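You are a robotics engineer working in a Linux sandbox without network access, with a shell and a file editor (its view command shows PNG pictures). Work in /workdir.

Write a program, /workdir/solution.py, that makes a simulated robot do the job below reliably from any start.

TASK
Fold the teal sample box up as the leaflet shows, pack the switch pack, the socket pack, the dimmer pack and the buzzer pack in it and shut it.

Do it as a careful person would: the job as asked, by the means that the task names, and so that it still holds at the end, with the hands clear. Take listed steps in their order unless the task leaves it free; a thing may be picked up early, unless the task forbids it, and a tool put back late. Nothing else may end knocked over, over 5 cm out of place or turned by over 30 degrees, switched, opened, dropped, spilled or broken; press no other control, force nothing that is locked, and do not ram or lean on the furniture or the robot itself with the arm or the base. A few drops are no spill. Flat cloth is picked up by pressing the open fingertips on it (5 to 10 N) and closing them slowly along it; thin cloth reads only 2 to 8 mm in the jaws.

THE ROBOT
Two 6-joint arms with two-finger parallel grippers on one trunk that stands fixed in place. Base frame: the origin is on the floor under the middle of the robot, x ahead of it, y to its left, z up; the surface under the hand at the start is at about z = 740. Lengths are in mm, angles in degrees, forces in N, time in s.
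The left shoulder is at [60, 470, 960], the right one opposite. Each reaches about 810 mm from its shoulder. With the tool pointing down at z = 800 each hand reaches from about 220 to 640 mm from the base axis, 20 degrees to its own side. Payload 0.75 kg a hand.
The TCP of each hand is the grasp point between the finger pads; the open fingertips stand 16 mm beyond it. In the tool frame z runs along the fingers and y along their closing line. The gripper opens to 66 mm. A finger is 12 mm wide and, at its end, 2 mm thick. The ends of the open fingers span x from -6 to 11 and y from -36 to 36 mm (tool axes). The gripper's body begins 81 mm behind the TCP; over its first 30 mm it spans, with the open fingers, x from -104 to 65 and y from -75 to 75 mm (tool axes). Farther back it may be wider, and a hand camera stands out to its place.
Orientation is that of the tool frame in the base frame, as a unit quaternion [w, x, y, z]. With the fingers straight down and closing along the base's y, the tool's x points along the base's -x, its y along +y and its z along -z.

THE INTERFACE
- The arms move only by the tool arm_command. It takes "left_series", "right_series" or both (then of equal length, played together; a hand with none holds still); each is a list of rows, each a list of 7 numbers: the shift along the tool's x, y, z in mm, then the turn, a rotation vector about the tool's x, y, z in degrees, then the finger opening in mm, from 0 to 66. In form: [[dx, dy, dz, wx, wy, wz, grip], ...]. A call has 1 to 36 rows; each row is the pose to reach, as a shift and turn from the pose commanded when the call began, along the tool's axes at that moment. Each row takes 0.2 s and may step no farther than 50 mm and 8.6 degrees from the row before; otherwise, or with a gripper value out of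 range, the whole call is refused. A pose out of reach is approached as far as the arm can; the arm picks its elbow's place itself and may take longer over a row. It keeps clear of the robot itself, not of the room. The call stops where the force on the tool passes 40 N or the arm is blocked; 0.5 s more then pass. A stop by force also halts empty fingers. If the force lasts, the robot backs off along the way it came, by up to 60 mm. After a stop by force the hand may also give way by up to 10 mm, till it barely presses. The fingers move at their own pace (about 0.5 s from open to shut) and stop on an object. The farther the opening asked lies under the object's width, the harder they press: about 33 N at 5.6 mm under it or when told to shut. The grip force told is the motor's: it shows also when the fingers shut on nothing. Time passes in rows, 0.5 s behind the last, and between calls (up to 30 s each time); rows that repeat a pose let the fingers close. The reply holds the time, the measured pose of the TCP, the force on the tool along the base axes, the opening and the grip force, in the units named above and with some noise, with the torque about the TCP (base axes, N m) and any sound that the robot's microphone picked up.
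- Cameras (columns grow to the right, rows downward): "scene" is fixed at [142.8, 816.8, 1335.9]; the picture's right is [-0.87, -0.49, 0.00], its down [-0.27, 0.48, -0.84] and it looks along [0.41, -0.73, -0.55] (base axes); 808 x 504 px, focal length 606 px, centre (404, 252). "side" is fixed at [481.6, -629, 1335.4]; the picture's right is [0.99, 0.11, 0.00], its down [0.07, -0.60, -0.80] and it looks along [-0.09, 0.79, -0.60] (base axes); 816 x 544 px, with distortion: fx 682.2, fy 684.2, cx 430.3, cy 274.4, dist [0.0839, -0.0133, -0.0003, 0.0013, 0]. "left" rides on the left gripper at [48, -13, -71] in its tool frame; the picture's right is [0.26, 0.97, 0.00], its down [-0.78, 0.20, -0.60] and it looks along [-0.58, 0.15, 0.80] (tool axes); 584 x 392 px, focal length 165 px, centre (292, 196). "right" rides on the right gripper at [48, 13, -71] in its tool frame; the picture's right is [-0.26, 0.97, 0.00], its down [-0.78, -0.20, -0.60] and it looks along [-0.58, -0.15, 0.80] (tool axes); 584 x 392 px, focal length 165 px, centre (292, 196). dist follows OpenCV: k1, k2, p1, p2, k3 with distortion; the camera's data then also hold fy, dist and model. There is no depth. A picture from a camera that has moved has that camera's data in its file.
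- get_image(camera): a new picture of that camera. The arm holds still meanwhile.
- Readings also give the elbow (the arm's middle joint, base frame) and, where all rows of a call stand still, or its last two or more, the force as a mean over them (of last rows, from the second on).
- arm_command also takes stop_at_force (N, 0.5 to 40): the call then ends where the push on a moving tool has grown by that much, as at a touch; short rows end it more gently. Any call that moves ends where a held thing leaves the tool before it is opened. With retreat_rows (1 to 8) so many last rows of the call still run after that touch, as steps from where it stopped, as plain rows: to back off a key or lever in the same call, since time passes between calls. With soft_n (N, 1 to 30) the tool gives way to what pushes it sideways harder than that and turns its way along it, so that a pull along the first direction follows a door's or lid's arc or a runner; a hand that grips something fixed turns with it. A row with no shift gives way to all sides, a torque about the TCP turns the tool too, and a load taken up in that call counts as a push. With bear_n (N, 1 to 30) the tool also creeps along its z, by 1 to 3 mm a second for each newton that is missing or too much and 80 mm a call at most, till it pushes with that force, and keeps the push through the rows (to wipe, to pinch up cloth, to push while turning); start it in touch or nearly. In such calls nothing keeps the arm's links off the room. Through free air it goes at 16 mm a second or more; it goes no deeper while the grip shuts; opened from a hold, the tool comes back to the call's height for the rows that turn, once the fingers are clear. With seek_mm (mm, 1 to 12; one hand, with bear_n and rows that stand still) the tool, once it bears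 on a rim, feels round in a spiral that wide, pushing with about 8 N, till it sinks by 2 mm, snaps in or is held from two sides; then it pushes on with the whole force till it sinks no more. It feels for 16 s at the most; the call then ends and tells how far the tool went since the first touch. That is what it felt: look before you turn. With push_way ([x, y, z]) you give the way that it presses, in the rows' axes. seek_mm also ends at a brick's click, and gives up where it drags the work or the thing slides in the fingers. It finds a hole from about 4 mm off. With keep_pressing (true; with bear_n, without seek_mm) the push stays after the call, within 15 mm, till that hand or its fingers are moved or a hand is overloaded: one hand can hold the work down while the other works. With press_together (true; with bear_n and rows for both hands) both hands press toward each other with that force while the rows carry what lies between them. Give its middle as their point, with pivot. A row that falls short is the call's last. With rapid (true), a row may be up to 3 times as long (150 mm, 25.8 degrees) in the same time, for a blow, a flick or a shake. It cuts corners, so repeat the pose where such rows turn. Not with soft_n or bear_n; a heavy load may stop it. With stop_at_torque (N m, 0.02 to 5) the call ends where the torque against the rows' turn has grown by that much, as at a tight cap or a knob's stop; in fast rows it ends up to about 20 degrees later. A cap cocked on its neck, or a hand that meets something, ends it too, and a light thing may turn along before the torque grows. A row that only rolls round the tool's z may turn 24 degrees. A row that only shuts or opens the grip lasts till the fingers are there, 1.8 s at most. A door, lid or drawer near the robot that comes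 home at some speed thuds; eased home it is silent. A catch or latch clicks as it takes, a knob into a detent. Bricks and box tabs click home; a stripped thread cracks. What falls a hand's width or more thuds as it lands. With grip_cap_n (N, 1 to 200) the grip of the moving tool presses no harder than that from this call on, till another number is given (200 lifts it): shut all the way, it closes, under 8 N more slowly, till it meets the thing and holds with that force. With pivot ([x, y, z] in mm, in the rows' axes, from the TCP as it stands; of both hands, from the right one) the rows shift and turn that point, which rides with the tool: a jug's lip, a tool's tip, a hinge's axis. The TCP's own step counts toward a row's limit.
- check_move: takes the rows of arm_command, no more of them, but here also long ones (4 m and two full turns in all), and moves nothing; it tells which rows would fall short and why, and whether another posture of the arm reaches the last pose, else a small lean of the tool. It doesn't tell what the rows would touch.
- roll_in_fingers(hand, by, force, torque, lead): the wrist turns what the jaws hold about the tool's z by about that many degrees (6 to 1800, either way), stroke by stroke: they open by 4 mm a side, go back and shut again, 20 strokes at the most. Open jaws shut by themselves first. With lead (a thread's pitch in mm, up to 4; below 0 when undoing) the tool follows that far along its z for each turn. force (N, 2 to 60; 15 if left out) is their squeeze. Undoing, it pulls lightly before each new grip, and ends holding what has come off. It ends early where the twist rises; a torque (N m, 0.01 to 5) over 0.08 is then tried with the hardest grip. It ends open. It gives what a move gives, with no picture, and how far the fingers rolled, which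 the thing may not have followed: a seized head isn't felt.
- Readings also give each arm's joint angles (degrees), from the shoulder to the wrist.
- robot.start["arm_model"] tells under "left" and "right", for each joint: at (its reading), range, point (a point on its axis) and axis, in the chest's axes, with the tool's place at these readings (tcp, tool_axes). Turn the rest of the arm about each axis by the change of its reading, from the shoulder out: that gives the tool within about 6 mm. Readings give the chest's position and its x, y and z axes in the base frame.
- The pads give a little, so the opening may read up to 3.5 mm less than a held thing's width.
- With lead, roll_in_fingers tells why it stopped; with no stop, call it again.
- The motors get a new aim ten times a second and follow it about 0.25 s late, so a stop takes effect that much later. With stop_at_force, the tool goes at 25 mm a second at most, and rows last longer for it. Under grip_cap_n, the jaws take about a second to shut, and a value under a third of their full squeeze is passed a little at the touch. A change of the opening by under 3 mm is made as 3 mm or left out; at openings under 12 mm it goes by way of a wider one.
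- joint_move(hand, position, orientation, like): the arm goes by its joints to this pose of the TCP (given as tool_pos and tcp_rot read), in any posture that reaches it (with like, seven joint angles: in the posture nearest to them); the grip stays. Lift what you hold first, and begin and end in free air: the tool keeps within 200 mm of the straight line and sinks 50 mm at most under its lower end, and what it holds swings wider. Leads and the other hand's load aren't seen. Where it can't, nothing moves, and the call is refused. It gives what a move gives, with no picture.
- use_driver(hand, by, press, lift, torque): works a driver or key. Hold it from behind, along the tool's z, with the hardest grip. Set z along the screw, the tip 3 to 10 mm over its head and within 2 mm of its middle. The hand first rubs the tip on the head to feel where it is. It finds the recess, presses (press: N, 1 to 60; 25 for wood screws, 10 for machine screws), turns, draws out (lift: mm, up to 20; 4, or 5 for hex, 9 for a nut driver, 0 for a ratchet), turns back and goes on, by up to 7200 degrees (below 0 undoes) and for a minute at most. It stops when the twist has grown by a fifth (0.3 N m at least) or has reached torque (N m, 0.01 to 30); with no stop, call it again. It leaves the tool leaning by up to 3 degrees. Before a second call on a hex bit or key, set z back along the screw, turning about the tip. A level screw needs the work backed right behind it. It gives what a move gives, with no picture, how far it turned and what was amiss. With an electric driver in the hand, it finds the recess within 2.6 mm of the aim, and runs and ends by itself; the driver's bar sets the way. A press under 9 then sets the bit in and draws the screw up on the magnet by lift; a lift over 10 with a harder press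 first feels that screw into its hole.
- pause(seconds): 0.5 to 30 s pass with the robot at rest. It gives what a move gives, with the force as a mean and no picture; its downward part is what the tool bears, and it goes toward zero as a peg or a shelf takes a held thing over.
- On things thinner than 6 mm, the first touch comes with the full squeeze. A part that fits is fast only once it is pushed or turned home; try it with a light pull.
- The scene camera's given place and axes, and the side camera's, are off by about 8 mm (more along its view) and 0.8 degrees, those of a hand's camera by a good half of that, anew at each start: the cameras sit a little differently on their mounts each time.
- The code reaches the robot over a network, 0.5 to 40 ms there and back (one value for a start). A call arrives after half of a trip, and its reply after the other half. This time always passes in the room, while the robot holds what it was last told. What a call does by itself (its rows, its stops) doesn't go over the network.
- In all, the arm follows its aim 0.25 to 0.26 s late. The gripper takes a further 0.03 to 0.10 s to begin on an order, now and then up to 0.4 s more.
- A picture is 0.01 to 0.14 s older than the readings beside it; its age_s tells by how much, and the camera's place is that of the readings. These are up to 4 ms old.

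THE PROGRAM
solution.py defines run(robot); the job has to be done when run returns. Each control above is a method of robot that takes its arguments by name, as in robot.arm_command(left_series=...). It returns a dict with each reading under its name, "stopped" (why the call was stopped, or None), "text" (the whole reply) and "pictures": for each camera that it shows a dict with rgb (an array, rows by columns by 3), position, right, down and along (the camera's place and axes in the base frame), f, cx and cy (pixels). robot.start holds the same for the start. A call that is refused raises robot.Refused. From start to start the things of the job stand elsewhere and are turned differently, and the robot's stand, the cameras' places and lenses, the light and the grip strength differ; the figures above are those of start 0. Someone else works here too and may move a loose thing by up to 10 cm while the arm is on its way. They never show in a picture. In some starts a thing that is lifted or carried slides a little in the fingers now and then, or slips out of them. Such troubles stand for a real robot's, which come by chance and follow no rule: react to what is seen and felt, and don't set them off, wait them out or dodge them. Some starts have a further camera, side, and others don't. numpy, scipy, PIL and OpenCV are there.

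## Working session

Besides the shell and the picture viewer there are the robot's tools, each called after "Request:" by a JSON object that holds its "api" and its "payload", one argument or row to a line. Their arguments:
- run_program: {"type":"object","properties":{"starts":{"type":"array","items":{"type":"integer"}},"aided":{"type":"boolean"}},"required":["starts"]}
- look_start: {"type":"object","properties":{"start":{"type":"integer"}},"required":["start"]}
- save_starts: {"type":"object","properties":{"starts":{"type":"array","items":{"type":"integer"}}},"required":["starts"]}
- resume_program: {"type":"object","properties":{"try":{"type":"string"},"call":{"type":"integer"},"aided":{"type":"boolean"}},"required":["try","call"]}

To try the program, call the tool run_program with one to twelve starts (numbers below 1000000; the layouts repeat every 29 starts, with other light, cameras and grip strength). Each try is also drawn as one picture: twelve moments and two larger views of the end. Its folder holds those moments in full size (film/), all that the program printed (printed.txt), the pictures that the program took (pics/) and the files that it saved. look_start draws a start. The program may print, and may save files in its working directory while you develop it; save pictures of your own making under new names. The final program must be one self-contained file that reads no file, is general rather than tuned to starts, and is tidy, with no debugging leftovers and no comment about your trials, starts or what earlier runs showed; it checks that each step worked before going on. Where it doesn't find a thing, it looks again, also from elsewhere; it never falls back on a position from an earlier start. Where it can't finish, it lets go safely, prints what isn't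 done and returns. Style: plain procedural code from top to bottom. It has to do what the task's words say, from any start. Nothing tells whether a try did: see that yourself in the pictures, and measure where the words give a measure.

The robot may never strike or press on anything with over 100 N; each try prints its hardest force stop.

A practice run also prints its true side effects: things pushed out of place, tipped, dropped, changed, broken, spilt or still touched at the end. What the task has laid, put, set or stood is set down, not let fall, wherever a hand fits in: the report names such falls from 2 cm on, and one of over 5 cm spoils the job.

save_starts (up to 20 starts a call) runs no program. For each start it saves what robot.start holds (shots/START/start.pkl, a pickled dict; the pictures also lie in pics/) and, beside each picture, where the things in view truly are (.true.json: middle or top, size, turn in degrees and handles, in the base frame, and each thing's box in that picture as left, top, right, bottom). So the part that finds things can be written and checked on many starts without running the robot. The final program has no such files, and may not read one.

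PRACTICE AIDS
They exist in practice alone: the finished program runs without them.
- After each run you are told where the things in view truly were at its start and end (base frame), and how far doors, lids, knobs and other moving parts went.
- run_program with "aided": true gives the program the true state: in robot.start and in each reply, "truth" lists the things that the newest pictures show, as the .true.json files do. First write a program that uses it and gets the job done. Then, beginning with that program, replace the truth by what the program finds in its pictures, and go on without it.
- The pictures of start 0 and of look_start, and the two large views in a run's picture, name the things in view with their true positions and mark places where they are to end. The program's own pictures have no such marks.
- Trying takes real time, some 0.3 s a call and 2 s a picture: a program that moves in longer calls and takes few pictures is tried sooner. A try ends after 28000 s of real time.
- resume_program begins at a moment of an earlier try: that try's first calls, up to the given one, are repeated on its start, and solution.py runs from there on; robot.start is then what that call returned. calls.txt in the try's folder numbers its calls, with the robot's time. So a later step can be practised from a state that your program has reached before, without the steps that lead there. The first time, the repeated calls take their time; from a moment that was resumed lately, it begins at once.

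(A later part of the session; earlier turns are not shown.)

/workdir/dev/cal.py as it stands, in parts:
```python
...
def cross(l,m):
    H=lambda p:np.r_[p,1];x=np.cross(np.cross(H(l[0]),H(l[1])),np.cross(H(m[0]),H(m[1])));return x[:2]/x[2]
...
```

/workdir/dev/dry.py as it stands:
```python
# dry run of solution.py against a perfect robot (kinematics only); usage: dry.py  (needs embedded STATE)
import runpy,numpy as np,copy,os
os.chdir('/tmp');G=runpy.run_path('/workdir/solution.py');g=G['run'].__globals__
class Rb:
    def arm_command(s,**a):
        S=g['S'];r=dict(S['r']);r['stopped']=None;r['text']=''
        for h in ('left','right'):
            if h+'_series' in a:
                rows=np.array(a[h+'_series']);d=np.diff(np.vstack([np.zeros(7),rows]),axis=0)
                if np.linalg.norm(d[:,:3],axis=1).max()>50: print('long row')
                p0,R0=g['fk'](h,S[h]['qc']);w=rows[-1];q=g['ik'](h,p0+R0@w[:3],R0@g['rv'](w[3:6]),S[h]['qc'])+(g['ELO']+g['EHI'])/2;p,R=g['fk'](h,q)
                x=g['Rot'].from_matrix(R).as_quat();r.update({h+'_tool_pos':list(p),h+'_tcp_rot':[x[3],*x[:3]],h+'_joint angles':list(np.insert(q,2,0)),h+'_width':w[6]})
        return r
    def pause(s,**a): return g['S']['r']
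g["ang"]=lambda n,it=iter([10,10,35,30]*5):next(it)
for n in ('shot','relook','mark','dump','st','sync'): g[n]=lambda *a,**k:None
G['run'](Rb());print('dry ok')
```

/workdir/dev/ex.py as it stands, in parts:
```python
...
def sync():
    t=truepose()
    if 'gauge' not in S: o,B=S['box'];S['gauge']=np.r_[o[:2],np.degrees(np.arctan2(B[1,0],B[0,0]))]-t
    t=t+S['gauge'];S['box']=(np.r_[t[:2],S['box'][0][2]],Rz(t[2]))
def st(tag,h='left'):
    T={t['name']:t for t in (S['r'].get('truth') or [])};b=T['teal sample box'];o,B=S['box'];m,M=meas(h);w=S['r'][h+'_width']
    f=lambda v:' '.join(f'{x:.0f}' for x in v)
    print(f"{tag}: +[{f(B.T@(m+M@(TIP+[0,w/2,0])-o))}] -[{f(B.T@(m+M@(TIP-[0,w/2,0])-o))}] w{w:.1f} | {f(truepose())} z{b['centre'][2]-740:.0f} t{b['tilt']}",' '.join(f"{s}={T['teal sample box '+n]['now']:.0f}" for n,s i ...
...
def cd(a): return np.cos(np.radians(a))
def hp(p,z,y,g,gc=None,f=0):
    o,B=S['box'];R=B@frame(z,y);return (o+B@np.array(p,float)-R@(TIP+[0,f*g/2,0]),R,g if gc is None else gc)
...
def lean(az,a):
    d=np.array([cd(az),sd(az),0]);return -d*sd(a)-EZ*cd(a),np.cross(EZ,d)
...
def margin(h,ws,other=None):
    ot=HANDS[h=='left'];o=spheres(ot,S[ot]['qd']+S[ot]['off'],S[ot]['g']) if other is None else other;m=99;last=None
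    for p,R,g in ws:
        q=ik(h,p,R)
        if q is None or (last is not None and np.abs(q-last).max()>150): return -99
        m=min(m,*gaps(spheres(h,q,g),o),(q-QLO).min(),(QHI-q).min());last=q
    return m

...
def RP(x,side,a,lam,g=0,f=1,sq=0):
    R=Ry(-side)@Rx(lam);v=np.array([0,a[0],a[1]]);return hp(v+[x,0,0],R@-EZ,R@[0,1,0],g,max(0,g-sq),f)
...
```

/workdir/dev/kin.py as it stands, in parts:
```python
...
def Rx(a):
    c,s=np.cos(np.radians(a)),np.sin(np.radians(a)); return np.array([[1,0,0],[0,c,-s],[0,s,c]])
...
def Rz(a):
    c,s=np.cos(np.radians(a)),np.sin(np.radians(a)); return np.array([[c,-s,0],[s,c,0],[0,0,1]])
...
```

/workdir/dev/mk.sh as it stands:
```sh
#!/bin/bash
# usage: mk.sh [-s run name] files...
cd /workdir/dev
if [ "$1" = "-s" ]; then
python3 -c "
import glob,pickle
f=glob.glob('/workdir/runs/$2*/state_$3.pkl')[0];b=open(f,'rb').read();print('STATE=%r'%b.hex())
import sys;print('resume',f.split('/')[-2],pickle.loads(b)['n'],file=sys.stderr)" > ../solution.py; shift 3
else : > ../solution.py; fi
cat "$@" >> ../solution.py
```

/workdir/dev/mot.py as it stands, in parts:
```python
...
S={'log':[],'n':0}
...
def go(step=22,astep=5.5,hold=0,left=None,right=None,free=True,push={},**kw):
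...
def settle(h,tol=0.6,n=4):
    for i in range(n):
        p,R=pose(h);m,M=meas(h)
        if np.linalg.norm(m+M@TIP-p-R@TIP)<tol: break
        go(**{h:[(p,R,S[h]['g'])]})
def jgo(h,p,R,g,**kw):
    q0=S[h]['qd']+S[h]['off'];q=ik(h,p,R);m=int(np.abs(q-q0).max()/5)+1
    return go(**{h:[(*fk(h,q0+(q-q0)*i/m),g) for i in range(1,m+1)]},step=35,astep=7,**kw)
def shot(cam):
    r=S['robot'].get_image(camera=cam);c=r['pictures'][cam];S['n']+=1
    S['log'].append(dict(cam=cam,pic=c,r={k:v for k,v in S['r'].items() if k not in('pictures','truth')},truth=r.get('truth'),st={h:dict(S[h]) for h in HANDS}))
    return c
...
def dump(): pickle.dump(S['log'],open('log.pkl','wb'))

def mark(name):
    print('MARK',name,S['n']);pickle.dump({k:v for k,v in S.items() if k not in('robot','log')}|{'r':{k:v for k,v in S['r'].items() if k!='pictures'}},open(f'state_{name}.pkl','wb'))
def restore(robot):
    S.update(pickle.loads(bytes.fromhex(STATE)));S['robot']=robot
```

Request:
{"api": "resume_program", "payload": {
  "try": "036_start16",
  "call": 235,
  "aided": true
}}

```text
start 16: the program crashed; ended at 480 s after 2 calls; force stops 0; side effects: none; picture: runs/037_start16/film.png
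truly, at the start (base frame, mm): teal sample box middle [423.0, 178.0, 741.0], turned 14.0 degrees; switch pack middle [312.0, -122.0, 755.0], turned -141.0 degrees; teal sample box inside top [422.0, 179.0, 743.0], turned 14.0 degrees; socket pack middle [529.0, -322.0, 755.0], turned -31.0 degrees; dimmer pack middle [405.0, -119.0, 755.0], turned 99.0 degrees; buzzer pack middle [434.0, -339.0, 755.0], turned 89.0 degrees; teal sample box left front ear middle [340.0, 59.0, 741.0], turned to -0.0 degrees (shut 90.0, open 0.0); teal sample box left side middle [317.0, 151.0, 741.0], turned to -0.0 degrees (shut 90.0, open 0.0); teal sample box front wall middle [446.0, 86.0, 741.0], turned to -0.0 degrees (shut 90.0, open 0.0); teal sample box left back ear middle [294.0, 242.0, 741.0], turned to 0.0 degrees (shut 90.0, open 0.0); teal sample box wall top middle [453.0, 59.0, 741.0], turned to -0.0 degrees (shut 90.0, open 0.0); teal sample box inner wall middle [460.0, 32.0, 741.0], turned to -0.0 degrees (shut 90.0, open 0.0); teal sample box back wall middle [399.0, 269.0, 741.0], turned to -0.0 degrees (shut 90.0, open 0.0); teal sample box left lid wing middle [282.0, 334.0, 741.0], turned to 0.0 degrees (shut 90.0, open 0.0); teal sample box right front ear middle [552.0, 113.0, 741.0], turned to -0.0 degrees (shut 90.0, open 0.0); teal sample box right side middle [528.0, 205.0, 741.0], turned to -0.0 degrees (shut 90.0, open 0.0)
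truly, at the end (base frame, mm): teal sample box middle [382.0, 134.0, 742.0], turned 2.0 degrees; switch pack middle [312.0, -122.0, 755.0], turned -141.0 degrees; teal sample box inside top [382.0, 136.0, 743.0], turned 2.0 degrees; socket pack middle [529.0, -322.0, 755.0], turned -31.0 degrees; dimmer pack middle [405.0, -119.0, 755.0], turned 99.0 degrees; buzzer pack middle [434.0, -339.0, 755.0], turned 89.0 degrees; teal sample box inner wall middle [384.0, 56.0, 799.0], turned to 47.2 degrees (shut 90.0, open 0.0); teal sample box wall top middle [385.0, 34.0, 783.0], turned to 52.7 degrees (shut 90.0, open 0.0); teal sample box left front ear middle [325.0, 62.0, 770.0], turned to 80.4 degrees (shut 90.0, open 0.0); teal sample box right back ear middle [444.0, 208.0, 772.0], turned to 77.2 degrees (shut 90.0, open 0.0); teal sample box front wall middle [385.0, 49.0, 761.0], turned to 50.4 degrees (shut 90.0, open 0.0); teal sample box left back ear middle [320.0, 204.0, 770.0], turned to 78.2 degrees (shut 90.0, open 0.0); teal sample box back wall middle [380.0, 228.0, 742.0], turned to 0.2 degrees (shut 90.0, open 0.0); teal sample box left side middle [295.0, 131.0, 766.0], turned to 81.6 degrees (shut 90.0, open 0.0); teal sample box lid middle [377.0, 317.0, 742.0], turned to -0.2 degrees (shut 90.0, open 0.0); teal sample box right side middle [473.0, 136.0, 766.0], turned to 75.7 degrees (shut 90.0, open 0.0)
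truly, parts that move: teal sample box left front ear turns from 90 (shut) to 0 (open) degrees: -0 at the start, -0 to 89.5 on the way, 80.4 at the end; teal sample box left side turns from 90 (shut) to 0 (open) degrees: -0 at the start, -0 to 89.3 on the way, 81.6 at the end; teal sample box front wall turns from 90 (shut) to 0 (open) degrees: -0 at the start, -0 to 88.8 on the way, 50.4 at the end; teal sample box left back ear turns from 90 (shut) to 0 (open) degrees: 0 at the start, 0 to 78.4 on the way, 78.2 at the end; teal sample box wall top turns from 90 (shut) to 0 (open) degrees: -0 at the start, -0 to 88 on the way, 52.7 at the end; teal sample box inner wall turns from 90 (shut) to 0 (open) degrees: -0 at the start, -0 to 86.6 on the way, 47.2 at the end; teal sample box back wall turns from 90 (shut) to 0 (open) degrees: -0 at the start, -0 to 3.3 on the way, 0.2 at the end; teal sample box left lid wing turns from 90 (shut) to 0 (open) degrees: 0 at the start, 0 to 0 on the way, 0 at the end
open: +[-37 -41 27] -[-37 -79 27] w38.2 | 384 150 0 z1 t0 LS=88 RS=88 LF=89 LB=78 RB=77 FW=88 WT=76 IW=71
STOP stopped in row 7 (right hand): the held thing left the tool; the commanded pose is now the measured one
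free: +[-34 -123 92] -[-34 -123 92] w0.0 | 382 134 2 z2 t0 LS=82 RS=76 LF=80 LB=78 RB=77 FW=50 WT=53 IW=47
MARK free 237
Traceback (most recent call last):
  File "solution.py", line 389, in run
    jgo('left',*L(100,60));go(left=[L(40,60)]);settle('left');st('L')
    ~~~^^^^^^^^^^^^^^^^^^^
  File "solution.py", line 126, in jgo
    return go(**{h:[(*fk(h,q0+(q-q0)*i/m),g) for i in range(1,m+1)]},step=35,astep=7,**kw)
  File "solution.py", line 94, in go
    if (len(P)==1 and gp[0]<0) or gp[1]<0 or (qd<QLO).any() or (qd>QHI).any(): raise RuntimeError(f'{h} at {np.round(p)} gaps {np.round(gp)} q {np.round(qd)}')
                                                                               ^^^^^^^^^^^^^^^^^^^^^^^^^^^^^^^^^^^^^^^^^^^^^^^^^^^^^^^^^^^^^^^^^^^^^^^^^^^^^^^^
RuntimeError: left at [418.  76. 855.] gaps [ -2. 175.] q [47. 41. 67.  3. 71. 55.]
```

```bash
cd /workdir/dev; cat > e1.py <<'E'
def run(robot):
    restore(robot)
    try:
        sync();x,side=-38,24;S['right']['bias']=np.zeros(3)
        def P(y,z,lam,yb,sq=0): return RP(x,side,[y,z],lam,min(66,(y-yb)/cd(lam)),1,sq)
        go(right=[P(-52,24,0,-73)],hold=3);st('open','right');sync()
        go(right=[P(-52,41,0,-73)],hold=1);st('up','right')
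        go(right=[P(-60.5,41,0,-70.5,10)],hold=4);st('sq','right');sync()
        mark('hsq')
        z,y=lean(60,22);T=lambda k:hp([35,-65.5,53+k],z,np.cross(z,y),0)
        jgo('left',*T(40));go(left=[T(6)]);settle('left');st('L')
        for F in (10,20,30):
            go(left=[T(1)],push={'left':-F*EZ},hold=1);st(f'F{F}')
        go(right=[P(-59,41,0,-72)],hold=4);st('ease','right')
        go(left=[T(30)]);st('off')
        go(right=[P(-45,41,0,-80)],hold=4);st('open','right');shot('right')
    finally: dump()
E
./mk.sh -s 036 sq kin.py mot.py cal.py ex.py e1.py; python3 dry.py
```

```text
resume 036_start16 235
Traceback (most recent call last):
  File "/workdir/dev/dry.py", line 17, in <module>
    G['run'](Rb());print('dry ok')
    ~~~~~~~~^^^^^^
  File "/workdir/solution.py", line 390, in run
    jgo('left',*T(40));go(left=[T(6)]);settle('left');st('L')
    ~~~^^^^^^^^^^^^^^^
  File "/workdir/solution.py", line 126, in jgo
    return go(**{h:[(*fk(h,q0+(q-q0)*i/m),g) for i in range(1,m+1)]},step=35,astep=7,**kw)
  File "/workdir/solution.py", line 94, in go
    if (len(P)==1 and gp[0]<0) or gp[1]<0 or (qd<QLO).any() or (qd>QHI).any(): raise RuntimeError(f'{h} at {np.round(p)} gaps {np.round(gp)} q {np.round(qd)}')
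                                                                               ^^^^^^^^^^^^^^^^^^^^^^^^^^^^^^^^^^^^^^^^^^^^^^^^^^^^^^^^^^^^^^^^^^^^^^^^^^^^^^^^
RuntimeError: left at [425. 102. 850.] gaps [ -0. 187.] q [37. 36. 81. 25. 60. 19.]
```

```bash
cd /workdir/dev; python3 - <<'E'
s=open('e1.py').read()
s=s.replace("z,y=lean(60,22);T=lambda k:hp([35,-65.5,53+k],z,np.cross(z,y),0)",
"""def TT(k,az,a,roll):
            z,y=lean(az,a);p,R,g=hp([45,-65.5,53+k],z,y,0);R1=R@Rz(roll);return p+R@TIP-R1@TIP,R1,0
        best=max((min(margin('left',[TT(k,az,a,r) for k in (30,0)]),20)-a*.3,az,a,r) for az in range(0,100,15) for a in (15,25,35) for r in range(-180,180,30));print(best)
        T=lambda k:TT(k,*best[1:])""").replace("jgo('left',*T(40))","jgo('left',*hp([45,30,110],-EZ,best and T(0)[1][:,1],0));jgo('left',*T(30))")
open('e1.py','w').write(s)
E
./mk.sh -s 036 sq kin.py mot.py cal.py ex.py e1.py; python3 dry.py
```

```text
(np.float64(7.0731415599506136), 30, 25, -30)resume 036_start16 235
Traceback (most recent call last):
  File "/workdir/dev/dry.py", line 17, in <module>
    G['run'](Rb());print('dry ok')
    ~~~~~~~~^^^^^^
  File "/workdir/solution.py", line 393, in run
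    jgo('left',*hp([45,30,110],-EZ,best and T(0)[1][:,1],0));jgo('left',*T(30));go(left=[T(6)]);settle('left');st('L')
                                                             ~~~^^^^^^^^^^^^^^^
  File "/workdir/solution.py", line 126, in jgo
    return go(**{h:[(*fk(h,q0+(q-q0)*i/m),g) for i in range(1,m+1)]},step=35,astep=7,**kw)
  File "/workdir/solution.py", line 94, in go
    if (len(P)==1 and gp[0]<0) or gp[1]<0 or (qd<QLO).any() or (qd>QHI).any(): raise RuntimeError(f'{h} at {np.round(p)} gaps {np.round(gp)} q {np.round(qd)}')
                                                                               ^^^^^^^^^^^^^^^^^^^^^^^^^^^^^^^^^^^^^^^^^^^^^^^^^^^^^^^^^^^^^^^^^^^^^^^^^^^^^^^^
RuntimeError: left at [434. 165. 861.] gaps [ -1. 199.] q [38. 33. 81.  3. 68. 95.]
```

```bash
cd /workdir/dev; python3 - <<'E'
s=open('e1.py').read()
s=s.replace("jgo('left',*hp([45,30,110],-EZ,best and T(0)[1][:,1],0));jgo('left',*T(30))","p,R,g=T(30);jgo('left',p+[30,80,30],R,0);go(left=[T(30)])")
open('e1.py','w').write(s)
E
./mk.sh -s 036 sq kin.py mot.py cal.py ex.py e1.py; python3 dry.py
```

```text
(np.float64(7.0731415599506136), 30, 25, -30)
SHORT left [ 0.2  5.1  2.4 -2.3 -1.   0.3] 
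dry okresume 036_start16 235
```

Request:
{"api": "resume_program", "payload": {
  "try": "036_start16",
  "call": 235,
  "aided": true
}}

```text
start 16: the program ran to its end; ended at 496 s after 17 calls; force stops 1, the hardest at 48 N; side effects: kit front is still touched; kit inner is still touched; picture: runs/038_start16/film.png
truly, at the start (base frame, mm): teal sample box middle [423.0, 178.0, 741.0], turned 14.0 degrees; switch pack middle [312.0, -122.0, 755.0], turned -141.0 degrees; teal sample box inside top [422.0, 179.0, 743.0], turned 14.0 degrees; socket pack middle [529.0, -322.0, 755.0], turned -31.0 degrees; dimmer pack middle [405.0, -119.0, 755.0], turned 99.0 degrees; buzzer pack middle [434.0, -339.0, 755.0], turned 89.0 degrees; teal sample box left front ear middle [340.0, 59.0, 741.0], turned to -0.0 degrees (shut 90.0, open 0.0); teal sample box left side middle [317.0, 151.0, 741.0], turned to -0.0 degrees (shut 90.0, open 0.0); teal sample box front wall middle [446.0, 86.0, 741.0], turned to -0.0 degrees (shut 90.0, open 0.0); teal sample box left back ear middle [294.0, 242.0, 741.0], turned to 0.0 degrees (shut 90.0, open 0.0); teal sample box wall top middle [453.0, 59.0, 741.0], turned to -0.0 degrees (shut 90.0, open 0.0); teal sample box inner wall middle [460.0, 32.0, 741.0], turned to -0.0 degrees (shut 90.0, open 0.0); teal sample box back wall middle [399.0, 269.0, 741.0], turned to -0.0 degrees (shut 90.0, open 0.0); teal sample box left lid wing middle [282.0, 334.0, 741.0], turned to 0.0 degrees (shut 90.0, open 0.0); teal sample box right front ear middle [552.0, 113.0, 741.0], turned to -0.0 degrees (shut 90.0, open 0.0); teal sample box right side middle [528.0, 205.0, 741.0], turned to -0.0 degrees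 (shut 90.0, open 0.0)
truly, at the end (base frame, mm): teal sample box middle [376.0, 150.0, 742.0], turned 2.0 degrees; switch pack middle [312.0, -122.0, 755.0], turned -141.0 degrees; teal sample box inside top [376.0, 152.0, 743.0], turned 2.0 degrees; socket pack middle [529.0, -322.0, 755.0], turned -31.0 degrees; dimmer pack middle [405.0, -119.0, 755.0], turned 99.0 degrees; buzzer pack middle [434.0, -339.0, 755.0], turned 89.0 degrees; teal sample box left front ear middle [323.0, 82.0, 769.0], turned to 88.5 degrees (shut 90.0, open 0.0); teal sample box wall top middle [379.0, 75.0, 794.0], turned to 53.4 degrees (shut 90.0, open 0.0); teal sample box inner wall middle [378.0, 101.0, 789.0], turned to 64.6 degrees (shut 90.0, open 0.0); teal sample box front wall middle [379.0, 77.0, 767.0], turned to 79.3 degrees (shut 90.0, open 0.0); teal sample box left side middle [291.0, 147.0, 767.0], turned to 87.1 degrees (shut 90.0, open 0.0); teal sample box right side middle [461.0, 154.0, 767.0], turned to 87.1 degrees (shut 90.0, open 0.0); teal sample box left back ear middle [315.0, 220.0, 768.0], turned to 78.3 degrees (shut 90.0, open 0.0); teal sample box right back ear middle [431.0, 225.0, 768.0], turned to 77.2 degrees (shut 90.0, open 0.0); teal sample box back wall middle [372.0, 245.0, 741.0], turned to 0.3 degrees (shut 90.0, open 0.0); teal sample box lid middle [368.0, 334.0, 742.0], turned to 0.1 degrees (shut 90.0, open 0.0)
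truly, parts that move: teal sample box left front ear turns from 90 (shut) to 0 (open) degrees: -0 at the start, -0 to 89.9 on the way, 88.5 at the end; teal sample box left side turns from 90 (shut) to 0 (open) degrees: -0 at the start, -0 to 89.3 on the way, 87.1 at the end; teal sample box front wall turns from 90 (shut) to 0 (open) degrees: -0 at the start, -0 to 90.4 on the way, 79.3 at the end; teal sample box left back ear turns from 90 (shut) to 0 (open) degrees: 0 at the start, 0 to 78.4 on the way, 78.3 at the end; teal sample box wall top turns from 90 (shut) to 0 (open) degrees: -0 at the start, -0 to 88 on the way, 53.4 at the end; teal sample box inner wall turns from 90 (shut) to 0 (open) degrees: -0 at the start, -0 to 109.5 on the way, 64.6 at the end; teal sample box back wall turns from 90 (shut) to 0 (open) degrees: -0 at the start, -0 to 3.8 on the way, 0.3 at the end; teal sample box left lid wing turns from 90 (shut) to 0 (open) degrees: 0 at the start, 0 to 0 on the way, 0 at the end
open: +[-36 -52 28] -[-36 -72 27] w19.8 | 384 148 0 z2 t0 LS=88 RS=88 LF=90 LB=78 RB=77 FW=88 WT=81 IW=80
up: +[-40 -51 36] -[-40 -72 37] w21.2 | 380 146 -0 z7 t3 LS=88 RS=88 LF=90 LB=78 RB=77 FW=88 WT=81 IW=76 BW=1 LID=1
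sq: +[-38 -58 43] -[-38 -70 43] w11.5 | 382 146 -0 z10 t6 LS=88 RS=88 LF=90 LB=78 RB=77 FW=89 WT=73 IW=99 BW=4 LID=2
MARK hsq 238
(np.float64(6.834183324478332), 45, 35, -30)
L: +[46 -67 62] -[46 -67 62] w0.0 | 378 150 1 z12 t7 LS=88 RS=88 LF=90 LB=78 RB=77 FW=90 WT=72 IW=109 BW=1 LID=1
F10: +[47 -68 62] -[47 -68 62] w0.0 | 377 150 1 z12 t7 LS=88 RS=88 LF=90 LB=78 RB=77 FW=90 WT=71 IW=109 BW=2 LID=1
F20: +[47 -69 59] -[47 -69 59] w0.0 | 377 151 1 z12 t7 LS=88 RS=88 LF=90 LB=78 RB=77 FW=90 WT=71 IW=110 BW=2 LID=1
STOP stopped in row 2 (left hand): the force on the tool passed its limit at 48 N (the readings are from after the 
F30: +[46 -70 60] -[46 -70 60] w0.0 | 377 151 1 z12 t7 LS=88 RS=88 LF=90 LB=78 RB=77 FW=90 WT=71 IW=109 BW=2 LID=1
ease: +[-39 -57 44] -[-39 -71 44] w14.0 | 375 149 2 z4 t1 LS=88 RS=88 LF=90 LB=78 RB=77 FW=89 WT=67 IW=96 BW=0
off: +[48 -66 90] -[48 -66 90] w0.0 | 376 149 2 z4 t1 LS=88 RS=88 LF=90 LB=78 RB=77 FW=89 WT=67 IW=96 BW=0
open: +[-38 -43 52] -[-37 -77 51] w34.6 | 376 150 2 z2 t0 LS=87 RS=87 LF=88 LB=78 RB=77 FW=79 WT=53 IW=65
```

```bash
cd /workdir/dev; cat > e1.py <<'E'
def run(robot):
    restore(robot)
    try:
        x,side=-38,24
        def P(y,z,lam,yb,sq=0): return RP(x,side,[y,z],lam,min(66,(y-yb)/cd(lam)),1,sq)
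        go(right=[P(-60.5,41,0,-70.5,10)],hold=10);st('sq','right')
        for z in (28,22,16,10):
            go(right=[P(-60.5,z,0,-70.5,10)],hold=1);st(str(z),'right');print(S['r']['right_ft_force'],S['r']['text'].split('\n')[-2:][0][:0],[l for l in S['r']['text'].split('\n') if ':' not in l or 'ound' in l])
        mark('down')
        go(right=[P(-59,14,0,-72)],hold=4);st('ease','right')
        go(right=[P(-45,20,0,-80)],hold=4);st('open','right');shot('right')
    finally: dump()
E
./mk.sh -s 038 hsq kin.py mot.py cal.py ex.py e1.py; python3 dry.py
```

```text
[10.1, 29.8, -5.4]  ['']
[10.1, 29.8, -5.4]  ['']
[10.1, 29.8, -5.4]  ['']
[10.1, 29.8, -5.4]  ['']
dry okresume 038_start16 238
```

Request:
{"api": "resume_program", "payload": {
  "try": "038_start16",
  "call": 238,
  "aided": true
}}

```text
start 16: the program ran to its end; ended at 490 s after 8 calls; force stops 0; side effects: none; picture: runs/039_start16/film.png
truly, at the start (base frame, mm): teal sample box middle [423.0, 178.0, 741.0], turned 14.0 degrees; switch pack middle [312.0, -122.0, 755.0], turned -141.0 degrees; teal sample box inside top [422.0, 179.0, 743.0], turned 14.0 degrees; socket pack middle [529.0, -322.0, 755.0], turned -31.0 degrees; dimmer pack middle [405.0, -119.0, 755.0], turned 99.0 degrees; buzzer pack middle [434.0, -339.0, 755.0], turned 89.0 degrees; teal sample box left front ear middle [340.0, 59.0, 741.0], turned to -0.0 degrees (shut 90.0, open 0.0); teal sample box left side middle [317.0, 151.0, 741.0], turned to -0.0 degrees (shut 90.0, open 0.0); teal sample box front wall middle [446.0, 86.0, 741.0], turned to -0.0 degrees (shut 90.0, open 0.0); teal sample box left back ear middle [294.0, 242.0, 741.0], turned to 0.0 degrees (shut 90.0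, open 0.0); teal sample box wall top middle [453.0, 59.0, 741.0], turned to -0.0 degrees (shut 90.0, open 0.0); teal sample box inner wall middle [460.0, 32.0, 741.0], turned to -0.0 degrees (shut 90.0, open 0.0); teal sample box back wall middle [399.0, 269.0, 741.0], turned to -0.0 degrees (shut 90.0, open 0.0); teal sample box left lid wing middle [282.0, 334.0, 741.0], turned to 0.0 degrees (shut 90.0, open 0.0); teal sample box right front ear middle [552.0, 113.0, 741.0], turned to -0.0 degrees (shut 90.0, open 0.0); teal sample box right side middle [528.0, 205.0, 741.0], turned to -0.0 degrees (shut 90.0, open 0.0)
truly, at the end (base frame, mm): teal sample box middle [381.0, 149.0, 741.0], turned 0.0 degrees; switch pack middle [312.0, -122.0, 755.0], turned -141.0 degrees; teal sample box inside top [381.0, 151.0, 743.0], turned 0.0 degrees; socket pack middle [529.0, -322.0, 755.0], turned -31.0 degrees; dimmer pack middle [405.0, -119.0, 755.0], turned 99.0 degrees; buzzer pack middle [434.0, -339.0, 755.0], turned 89.0 degrees; teal sample box left front ear middle [326.0, 84.0, 767.0], turned to 89.6 degrees (shut 90.0, open 0.0); teal sample box inner wall middle [381.0, 87.0, 769.0], turned to 104.6 degrees (shut 90.0, open 0.0); teal sample box front wall middle [381.0, 80.0, 767.0], turned to 89.7 degrees (shut 90.0, open 0.0); teal sample box wall top middle [381.0, 83.0, 792.0], turned to 74.3 degrees (shut 90.0, open 0.0); teal sample box left side middle [297.0, 150.0, 767.0], turned to 88.5 degrees (shut 90.0, open 0.0); teal sample box right back ear middle [439.0, 221.0, 767.0], turned to 77.2 degrees (shut 90.0, open 0.0); teal sample box left back ear middle [324.0, 221.0, 767.0], turned to 78.2 degrees (shut 90.0, open 0.0); teal sample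 box back wall middle [382.0, 244.0, 742.0], turned to 0.0 degrees (shut 90.0, open 0.0); teal sample box right side middle [466.0, 149.0, 767.0], turned to 88.5 degrees (shut 90.0, open 0.0); teal sample box lid middle [382.0, 333.0, 742.0], turned to -0.0 degrees (shut 90.0, open 0.0)
truly, parts that move: teal sample box left front ear turns from 90 (shut) to 0 (open) degrees: -0 at the start, -0 to 90 on the way, 89.6 at the end; teal sample box left side turns from 90 (shut) to 0 (open) degrees: -0 at the start, -0 to 89.3 on the way, 88.5 at the end; teal sample box front wall turns from 90 (shut) to 0 (open) degrees: -0 at the start, -0 to 90.5 on the way, 89.7 at the end; teal sample box left back ear turns from 90 (shut) to 0 (open) degrees: 0 at the start, 0 to 78.4 on the way, 78.2 at the end; teal sample box wall top turns from 90 (shut) to 0 (open) degrees: -0 at the start, -0 to 88 on the way, 74.3 at the end; teal sample box inner wall turns from 90 (shut) to 0 (open) degrees: -0 at the start, -0 to 108.1 on the way, 104.6 at the end; teal sample box back wall turns from 90 (shut) to 0 (open) degrees: -0 at the start, -0.3 to 4 on the way, 0 at the end; teal sample box left lid wing turns from 90 (shut) to 0 (open) degrees: 0 at the start, 0 to 0 on the way, 0 at the end
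sq: +[-38 -58 44] -[-38 -70 44] w11.2 | 381 144 -1 z11 t6 LS=88 RS=88 LF=90 LB=78 RB=77 FW=89 WT=72 IW=101 BW=4 LID=2
28: +[-38 -59 33] -[-38 -71 33] w11.2 | 381 145 -1 z4 t2 LS=88 RS=88 LF=90 LB=78 RB=77 FW=89 WT=72 IW=102 BW=2
[-8.9, -24.0, 4.8]  []
22: +[-36 -60 28] -[-36 -69 28] w8.3 | 381 148 -0 z2 t0 LS=88 RS=88 LF=90 LB=78 RB=77 FW=90 WT=72 IW=108
[0.0, 1.8, 6.2]  []
16: +[-36 -60 28] -[-36 -68 28] w8.3 | 381 148 -0 z2 t0 LS=88 RS=88 LF=90 LB=78 RB=77 FW=90 WT=72 IW=108
[-4.3, -11.3, 15.4]  []
10: +[-36 -59 28] -[-36 -67 28] w8.3 | 381 148 -0 z1 t0 LS=88 RS=88 LF=90 LB=78 RB=77 FW=90 WT=72 IW=108
[-0.1, 5.3, 30.1]  []
MARK down 243
ease: +[-40 -58 5] -[-40 -71 5] w13.0 | 381 149 -0 z2 t0 LS=89 RS=88 LF=90 LB=78 RB=77 FW=90 WT=74 IW=105
open: +[-39 -46 13] -[-39 -81 13] w35.3 | 381 149 -0 z1 t0 LS=88 RS=88 LF=90 LB=78 RB=77 FW=90 WT=74 IW=105
```

```bash
cd /workdir/dev
cat > e1.py <<'E'
def run(robot):
    restore(robot)
    try:
        x,side=-38,24
        def P(y,z,lam,yb,sq=0): return RP(x,side,[y,z],lam,min(66,(y-yb)/cd(lam)),1,sq)
        go(right=[P(-60.5,26,0,-70.5,10)])
        go(right=[P(-50,26,0,-80)],hold=3);go(right=[P(-50,90,0,-80)]);go(right=[hp([-30,-200,150],[0.2,0.1,-1],[0,1,0],30)]);st('free','right');sync();mark('rolled')
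        T=lambda k,x=0:hp([x,-61.5,53+k],-EZ,[0,1,0],0)
        jgo('left',*T(40));go(left=[T(6)]);settle('left');st('L')
        for F in (8,14,20,26):
            go(left=[T(1)],push={'left':-F*EZ},hold=2);st(f'F{F}');print(S['r']['left_ft_force'],S['r'].get('sound'),S['r'].get('sounds'))
        go(left=[T(30)]);st('off');shot('left');print(list(S['r'].keys()))
    finally: dump()
E
./mk.sh -s 039 down kin.py mot.py cal.py ex.py e1.py; python3 dry.py
```

```text
[0.4, -0.5, 0.0] None None
[0.4, -0.5, 0.0] None None
[0.4, -0.5, 0.0] None None
SHORT left [ 0.2  4.4  2.2  0.3 -0.3 -0.1] 
[0.4, -0.5, 0.0] None None
['stopped', 'text', 'time_s', 'left_tool_pos', 'left_tcp_rot', 'left_ft_force', 'left_torque', 'left_width', 'left_gripper_force', 'left_joint angles', 'left_elbow', 'right_tool_pos', 'right_tcp_rot', 'right_ft_force', 'right_torque', 'right_width', 'right_gripper_force', 'right_joint angles', 'right_elbow', "right joints allow a turn about the tool's z of", 'chest position', 'chest axes', 'stops so far', 'truth']
dry okresume 039_start16 243
```

Request:
{"api": "resume_program", "payload": {
  "try": "039_start16",
  "call": 243,
  "aided": true
}}

```text
start 16: the program ran to its end; ended at 508 s after 16 calls; force stops 0; side effects: none; picture: runs/040_start16/film.png
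truly, at the start (base frame, mm): teal sample box middle [423.0, 178.0, 741.0], turned 14.0 degrees; switch pack middle [312.0, -122.0, 755.0], turned -141.0 degrees; teal sample box inside top [422.0, 179.0, 743.0], turned 14.0 degrees; socket pack middle [529.0, -322.0, 755.0], turned -31.0 degrees; dimmer pack middle [405.0, -119.0, 755.0], turned 99.0 degrees; buzzer pack middle [434.0, -339.0, 755.0], turned 89.0 degrees; teal sample box left front ear middle [340.0, 59.0, 741.0], turned to -0.0 degrees (shut 90.0, open 0.0); teal sample box left side middle [317.0, 151.0, 741.0], turned to -0.0 degrees (shut 90.0, open 0.0); teal sample box front wall middle [446.0, 86.0, 741.0], turned to -0.0 degrees (shut 90.0, open 0.0); teal sample box left back ear middle [294.0, 242.0, 741.0], turned to 0.0 degrees (shut 90.0, open 0.0); teal sample box wall top middle [453.0, 59.0, 741.0], turned to -0.0 degrees (shut 90.0, open 0.0); teal sample box inner wall middle [460.0, 32.0, 741.0], turned to -0.0 degrees (shut 90.0, open 0.0); teal sample box back wall middle [399.0, 269.0, 741.0], turned to -0.0 degrees (shut 90.0, open 0.0); teal sample box left lid wing middle [282.0, 334.0, 741.0], turned to 0.0 degrees (shut 90.0, open 0.0); teal sample box right front ear middle [552.0, 113.0, 741.0], turned to -0.0 degrees (shut 90.0, open 0.0); teal sample box right side middle [528.0, 205.0, 741.0], turned to -0.0 degrees (shut 90.0, open 0.0)
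truly, at the end (base frame, mm): teal sample box middle [380.0, 145.0, 742.0], turned 0.0 degrees; switch pack middle [312.0, -122.0, 755.0], turned -141.0 degrees; teal sample box inside top [380.0, 147.0, 743.0], turned 0.0 degrees; socket pack middle [529.0, -322.0, 755.0], turned -31.0 degrees; dimmer pack middle [405.0, -119.0, 755.0], turned 99.0 degrees; buzzer pack middle [434.0, -339.0, 755.0], turned 89.0 degrees; teal sample box wall top middle [380.0, 79.0, 792.0], turned to 80.7 degrees (shut 90.0, open 0.0); teal sample box inner wall middle [380.0, 83.0, 768.0], turned to 98.4 degrees (shut 90.0, open 0.0); teal sample box front wall middle [380.0, 75.0, 767.0], turned to 89.5 degrees (shut 90.0, open 0.0); teal sample box right side middle [465.0, 144.0, 767.0], turned to 88.7 degrees (shut 90.0, open 0.0); teal sample box left side middle [296.0, 145.0, 767.0], turned to 88.7 degrees (shut 90.0, open 0.0); teal sample box right back ear middle [438.0, 217.0, 767.0], turned to 77.2 degrees (shut 90.0, open 0.0); teal sample box left back ear middle [324.0, 216.0, 767.0], turned to 78.3 degrees (shut 90.0, open 0.0); teal sample box back wall middle [381.0, 239.0, 742.0], turned to -0.1 degrees (shut 90.0, open 0.0); teal sample box lid middle [381.0, 328.0, 742.0], turned to 0.2 degrees (shut 90.0, open 0.0); teal sample box right lid wing middle [479.0, 331.0, 742.0], turned to 0.3 degrees (shut 90.0, open 0.0)
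truly, parts that move: teal sample box left front ear turns from 90 (shut) to 0 (open) degrees: -0 at the start, -0 to 90 on the way, 89.6 at the end; teal sample box left side turns from 90 (shut) to 0 (open) degrees: -0 at the start, -0 to 88.7 on the way, 88.7 at the end; teal sample box front wall turns from 90 (shut) to 0 (open) degrees: -0 at the start, -0 to 90.5 on the way, 89.5 at the end; teal sample box left back ear turns from 90 (shut) to 0 (open) degrees: 0 at the start, 0 to 78.3 on the way, 78.3 at the end; teal sample box wall top turns from 90 (shut) to 0 (open) degrees: -0 at the start, -0 to 80.7 on the way, 80.7 at the end; teal sample box inner wall turns from 90 (shut) to 0 (open) degrees: -0 at the start, -0 to 108.1 on the way, 98.4 at the end; teal sample box back wall turns from 90 (shut) to 0 (open) degrees: -0 at the start, -2 to 4 on the way, -0.1 at the end; teal sample box left lid wing turns from 90 (shut) to 0 (open) degrees: 0 at the start, 0 to 0 on the way, 0 at the end
free: +[-30 -187 132] -[-30 -218 130] w30.2 | 381 148 -0 z2 t0 LS=88 RS=88 LF=90 LB=78 RB=77 FW=90 WT=74 IW=105
MARK rolled 247
L: +[1 -62 59] -[1 -62 59] w0.0 | 381 148 -0 z2 t0 LS=88 RS=88 LF=90 LB=78 RB=77 FW=90 WT=74 IW=105
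F8: +[-4 -58 46] -[-4 -58 46] w0.0 | 381 148 -0 z2 t0 LS=89 RS=89 LF=90 LB=78 RB=77 FW=90 WT=78 IW=101
[3.3, -3.0, 7.8] None None
F14: +[-7 -55 38] -[-7 -55 38] w0.0 | 381 147 0 z3 t1 LS=89 RS=89 LF=90 LB=78 RB=77 FW=90 WT=81 IW=98 BW=-1 LID=-0 heard: click, click
[3.4, -2.6, 7.3] None None
F20: +[-11 -51 28] -[-11 -51 28] w0.0 | 381 147 -0 z4 t2 LS=89 RS=89 LF=90 LB=78 RB=77 FW=90 WT=81 IW=98 BW=-2 LID=-1
[3.6, -3.0, 6.6] None None
F26: +[-14 -47 20] -[-14 -47 20] w0.0 | 381 147 -0 z5 t3 LS=89 RS=89 LF=90 LB=78 RB=77 FW=90 WT=81 IW=98 BW=-2 LID=-1
[3.4, -1.7, 5.7] None None
off: +[-1 -63 81] -[-1 -63 81] w0.0 | 380 145 -0 z2 t0 LS=89 RS=89 LF=90 LB=78 RB=77 FW=90 WT=81 IW=98
['stopped', 'text', 'time_s', 'left_tool_pos', 'left_tcp_rot', 'left_ft_force', 'left_torque', 'left_width', 'left_gripper_force', 'left_joint angles', 'left_elbow', 'right_tool_pos', 'right_tcp_rot', 'right_ft_force', 'right_torque', 'right_width', 'right_gripper_force', 'right_joint angles', 'right_elbow', "left joints allow a turn about the tool's z of", 'chest position', 'chest axes', 'stops so far', 'truth', 'pictures']
```

```bash
cd /workdir/dev
python3 - <<'E'
s=open('ex.py').read()
s+='''
def seat(h):
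    T=lambda k:hp([0,-64.5,54+k],-EZ,[S.get('ss',-1),0,0],60)
    jgo(h,*T(40));go(**{h:[T(6)]});settle(h)
    for F in (10,18):
        go(**{h:[T(0)]},push={h:-F*EZ},hold=1);st(f'F{F}',h)
    go(**{h:[T(30)]})
def pitch(h,t,g=0,up=0,dn=0):
    R=Rx(-t);c=np.array([0,69,1.5]);return hp(c+R@([0,-65.5,14+up]-c)-dn*EZ,R@-EZ,R@[0,1,0],g)
def lidsync():
    T={t['name'].replace('teal sample box','').strip():t for t in (S['r'].get('truth') or [])};a=np.array(T['lid']['centre'][:2])-T['back wall']['centre'][:2]
    yaw=np.degrees(np.arctan2(a[1],a[0]))-90;B=Rz(yaw+S['gauge'][2]);S['box']=(np.r_[np.array(T['lid']['centre'][:2])+S['gauge'][:2]-(B@[0,183.5,0])[:2],S['box'][0][2]],B)
'''
open('ex.py','w').write(s)
E
cat > e1.py <<'E'
def run(robot):
    restore(robot)
    try:
        h='left';seat(h);sync();mark('seated')
        jgo(h,*pitch(h,0,34,60));go(left=[pitch(h,0,34)],grip_cap_n=200);settle(h);go(left=[pitch(h,0)],hold=4);st('pinch')
        for a,b in ((0,20),(20,50),(50,80),(80,96)):
            go(left=[pitch(h,t,0,0,3) for t in range(a+2,b+1,4)]);st(f'p{b}')
        shot('scene')
        go(left=[pitch(h,t,0,0,1) for t in range(92,45,-4)]);st('back')
        go(left=[pitch(h,48,20)]*2+[pitch(h,48,34)]*2+[pitch(h,48,34,60)]);st('rel');shot('scene');shot('left');mark('pitched')
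    finally: dump()
E
./mk.sh -s 040 rolled kin.py mot.py cal.py ex.py e1.py; python3 dry.py
```

```text
dry okresume 040_start16 247
```

Request:
{"api": "resume_program", "payload": {
  "try": "040_start16",
  "call": 247,
  "aided": true
}}

```text
start 16: the program ran to its end; ended at 521 s after 21 calls; force stops 1, the hardest at 40 N; side effects: none; picture: runs/041_start16/film.png
truly, at the start (base frame, mm): teal sample box middle [423.0, 178.0, 741.0], turned 14.0 degrees; switch pack middle [312.0, -122.0, 755.0], turned -141.0 degrees; teal sample box inside top [422.0, 179.0, 743.0], turned 14.0 degrees; socket pack middle [529.0, -322.0, 755.0], turned -31.0 degrees; dimmer pack middle [405.0, -119.0, 755.0], turned 99.0 degrees; buzzer pack middle [434.0, -339.0, 755.0], turned 89.0 degrees; teal sample box left front ear middle [340.0, 59.0, 741.0], turned to -0.0 degrees (shut 90.0, open 0.0); teal sample box left side middle [317.0, 151.0, 741.0], turned to -0.0 degrees (shut 90.0, open 0.0); teal sample box front wall middle [446.0, 86.0, 741.0], turned to -0.0 degrees (shut 90.0, open 0.0); teal sample box left back ear middle [294.0, 242.0, 741.0], turned to 0.0 degrees (shut 90.0, open 0.0); teal sample box wall top middle [453.0, 59.0, 741.0], turned to -0.0 degrees (shut 90.0, open 0.0); teal sample box inner wall middle [460.0, 32.0, 741.0], turned to -0.0 degrees (shut 90.0, open 0.0); teal sample box back wall middle [399.0, 269.0, 741.0], turned to -0.0 degrees (shut 90.0, open 0.0); teal sample box left lid wing middle [282.0, 334.0, 741.0], turned to 0.0 degrees (shut 90.0, open 0.0); teal sample box right front ear middle [552.0, 113.0, 741.0], turned to -0.0 degrees (shut 90.0, open 0.0); teal sample box right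 side middle [528.0, 205.0, 741.0], turned to -0.0 degrees (shut 90.0, open 0.0)
truly, at the end (base frame, mm): teal sample box middle [389.0, 143.0, 741.0], turned 1.0 degrees; switch pack middle [312.0, -122.0, 755.0], turned -141.0 degrees; teal sample box inside top [389.0, 144.0, 743.0], turned 1.0 degrees; socket pack middle [529.0, -322.0, 755.0], turned -31.0 degrees; dimmer pack middle [405.0, -119.0, 755.0], turned 99.0 degrees; buzzer pack middle [434.0, -339.0, 755.0], turned 89.0 degrees; teal sample box lid middle [384.0, 303.0, 808.0], turned to 11.7 degrees (shut 90.0, open 0.0); teal sample box left back ear middle [330.0, 211.0, 767.0], turned to 82.3 degrees (shut 90.0, open 0.0); teal sample box right back ear middle [444.0, 213.0, 767.0], turned to 82.3 degrees (shut 90.0, open 0.0); teal sample box back wall middle [386.0, 234.0, 754.0], turned to 29.5 degrees (shut 90.0, open 0.0); teal sample box wall top middle [390.0, 77.0, 792.0], turned to 75.7 degrees (shut 90.0, open 0.0); teal sample box left side middle [304.0, 140.0, 767.0], turned to 88.5 degrees (shut 90.0, open 0.0); teal sample box right side middle [473.0, 145.0, 767.0], turned to 88.6 degrees (shut 90.0, open 0.0); teal sample box left lid wing middle [286.0, 303.0, 811.0], turned to 1.4 degrees (shut 90.0, open 0.0); teal sample box lid flap middle [383.0, 367.0, 864.0], turned to 0.1 degrees (shut 90.0, open 0.0); teal sample box inner wall middle [390.0, 80.0, 769.0], turned to 103.2 degrees (shut 90.0, open 0.0)
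truly, parts that move: teal sample box left front ear turns from 90 (shut) to 0 (open) degrees: -0 at the start, -0 to 90 on the way, 89.6 at the end; teal sample box left side turns from 90 (shut) to 0 (open) degrees: -0 at the start, -0 to 89.1 on the way, 88.5 at the end; teal sample box front wall turns from 90 (shut) to 0 (open) degrees: -0 at the start, -0 to 90.5 on the way, 89.8 at the end; teal sample box left back ear turns from 90 (shut) to 0 (open) degrees: 0 at the start, 0 to 88.9 on the way, 82.3 at the end; teal sample box wall top turns from 90 (shut) to 0 (open) degrees: -0 at the start, -0 to 87.6 on the way, 75.7 at the end; teal sample box inner wall turns from 90 (shut) to 0 (open) degrees: -0 at the start, -0 to 107.9 on the way, 103.2 at the end; teal sample box back wall turns from 90 (shut) to 0 (open) degrees: -0 at the start, -0.1 to 81.4 on the way, 29.5 at the end; teal sample box left lid wing turns from 90 (shut) to 0 (open) degrees: 0 at the start, 0 to 1.4 on the way, 1.4 at the end
F10: +[-31 -64 54] -[29 -64 54] w60.1 | 381 148 -0 z2 t0 LS=89 RS=89 LF=90 LB=78 RB=77 FW=90 WT=83 IW=96 heard: click, click
F18: +[-31 -64 54] -[29 -64 54] w60.1 | 381 148 -0 z2 t0 LS=89 RS=89 LF=90 LB=78 RB=77 FW=90 WT=86 IW=93
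MARK seated 253
pinch: +[-0 -61 14] -[-0 -69 14] w8.3 | 381 149 -0 z2 t0 LS=89 RS=89 LF=90 LB=78 RB=77 FW=90 WT=88 IW=93
p20: +[0 -52 50] -[0 -60 52] w8.6 | 381 154 -1 z23 t14 LS=89 RS=89 LF=90 LB=78 RB=77 FW=90 WT=86 IW=95 BW=9 LID=5
p50: +[1 -9 120] -[1 -15 127] w9.7 | 381 177 -0 z69 t43 LS=89 RS=89 LF=90 LB=79 RB=78 FW=90 WT=86 IW=95 BW=19 LID=24
STOP stopped in row 8 (left hand): the force on the tool passed its limit at 40 N (the readings are from after the 
p80: +[-1 40 148] -[-1 38 156] w8.3 | 379 192 0 z85 t75 LS=89 RS=89 LF=90 LB=87 RB=87 FW=90 WT=76 IW=105 BW=56 LID=19
p96: +[6 88 144] -[6 89 152] w8.3 | 387 218 1 z83 t95 LS=89 RS=89 LF=90 LB=89 RB=89 FW=90 WT=76 IW=105 BW=81 LID=14
back: +[6 -9 119] -[5 -15 125] w8.3 | 387 170 1 z63 t49 LS=89 RS=89 LF=90 LB=85 RB=85 FW=90 WT=76 IW=105 BW=42 LID=12
rel: +[2 43 147] -[2 20 172] w34.2 | 389 143 2 z1 t0 LS=88 RS=89 LB=82 RB=82 WT=76 IW=103 BW=30 LID=12 LW=1
MARK pitched 268
```

View /workdir/runs/041_start16/film.png

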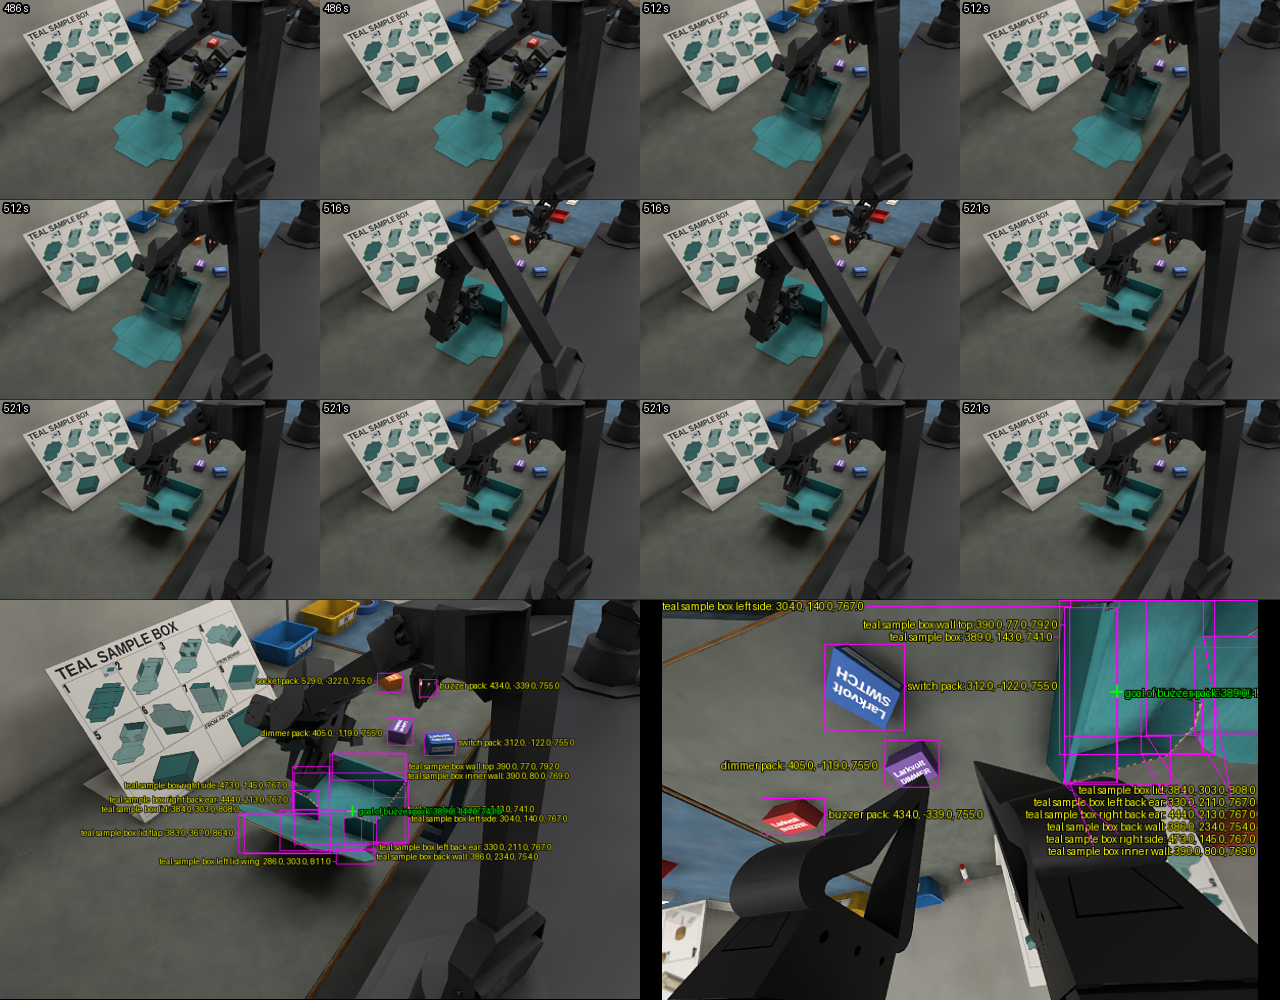

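```bash
cd /workdir/dev; tail -22 ../runs/041_start16/calls.txt | cut -c1-250; python3 - <<'E'
import runpy,numpy as np
G=runpy.run_path('/workdir/solution.py');g=G['run'].__globals__;g['restore'](None)
for t in range(0,100,10):
    p,R,_=g['pitch']('left',t);print(t,np.round(p),np.round(g['ik']('left',p,R)))
E
```

```text
247 492.5 s arm_command
248 494.8 s arm_command
249 495.7 s arm_command
250 496.5 s arm_command
251 497.4 s arm_command
252 498.3 s arm_command
253 499.4 s arm_command
254 503.7 s arm_command
255 504.9 s arm_command
256 505.6 s arm_command
257 506.3 s arm_command
258 507.0 s arm_command
259 508.5 s arm_command
260 510.1 s arm_command
261 512.2 s arm_command
262 514.4 s arm_command
263 516.1 s arm_command
264 516.1 s get_image
265 519.1 s arm_command
266 521.0 s arm_command
267 521.0 s get_image
268 521.0 s get_image
0 [385.  81. 769.] [50. 45. 78.  0. 57. 50.]
10 [385.  88. 792.] [47. 38. 87.  9. 48. 41.]
20 [385.  99. 814.] [43. 31. 96. 23. 41. 27.]
30 [385. 114. 833.] [ 38.  27. 104.  41.  37.   8.]
40 [385. 131. 849.] [ 33.  23. 111.  61.  38. -14.]
50 [385. 151. 862.] [ 27.  22. 117.  77.  45. -33.]
60 [385. 173. 872.] [ 21.  23. 121.  87.  54. -47.]
70 [386. 197. 877.] [ 15.  26. 124.  92.  65. -57.]
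80 [386. 221. 878.] [  9.  31. 124.  94.  77. -65.]
90 [386. 244. 875.] [  5.  38. 124.  94.  89. -72.]
```

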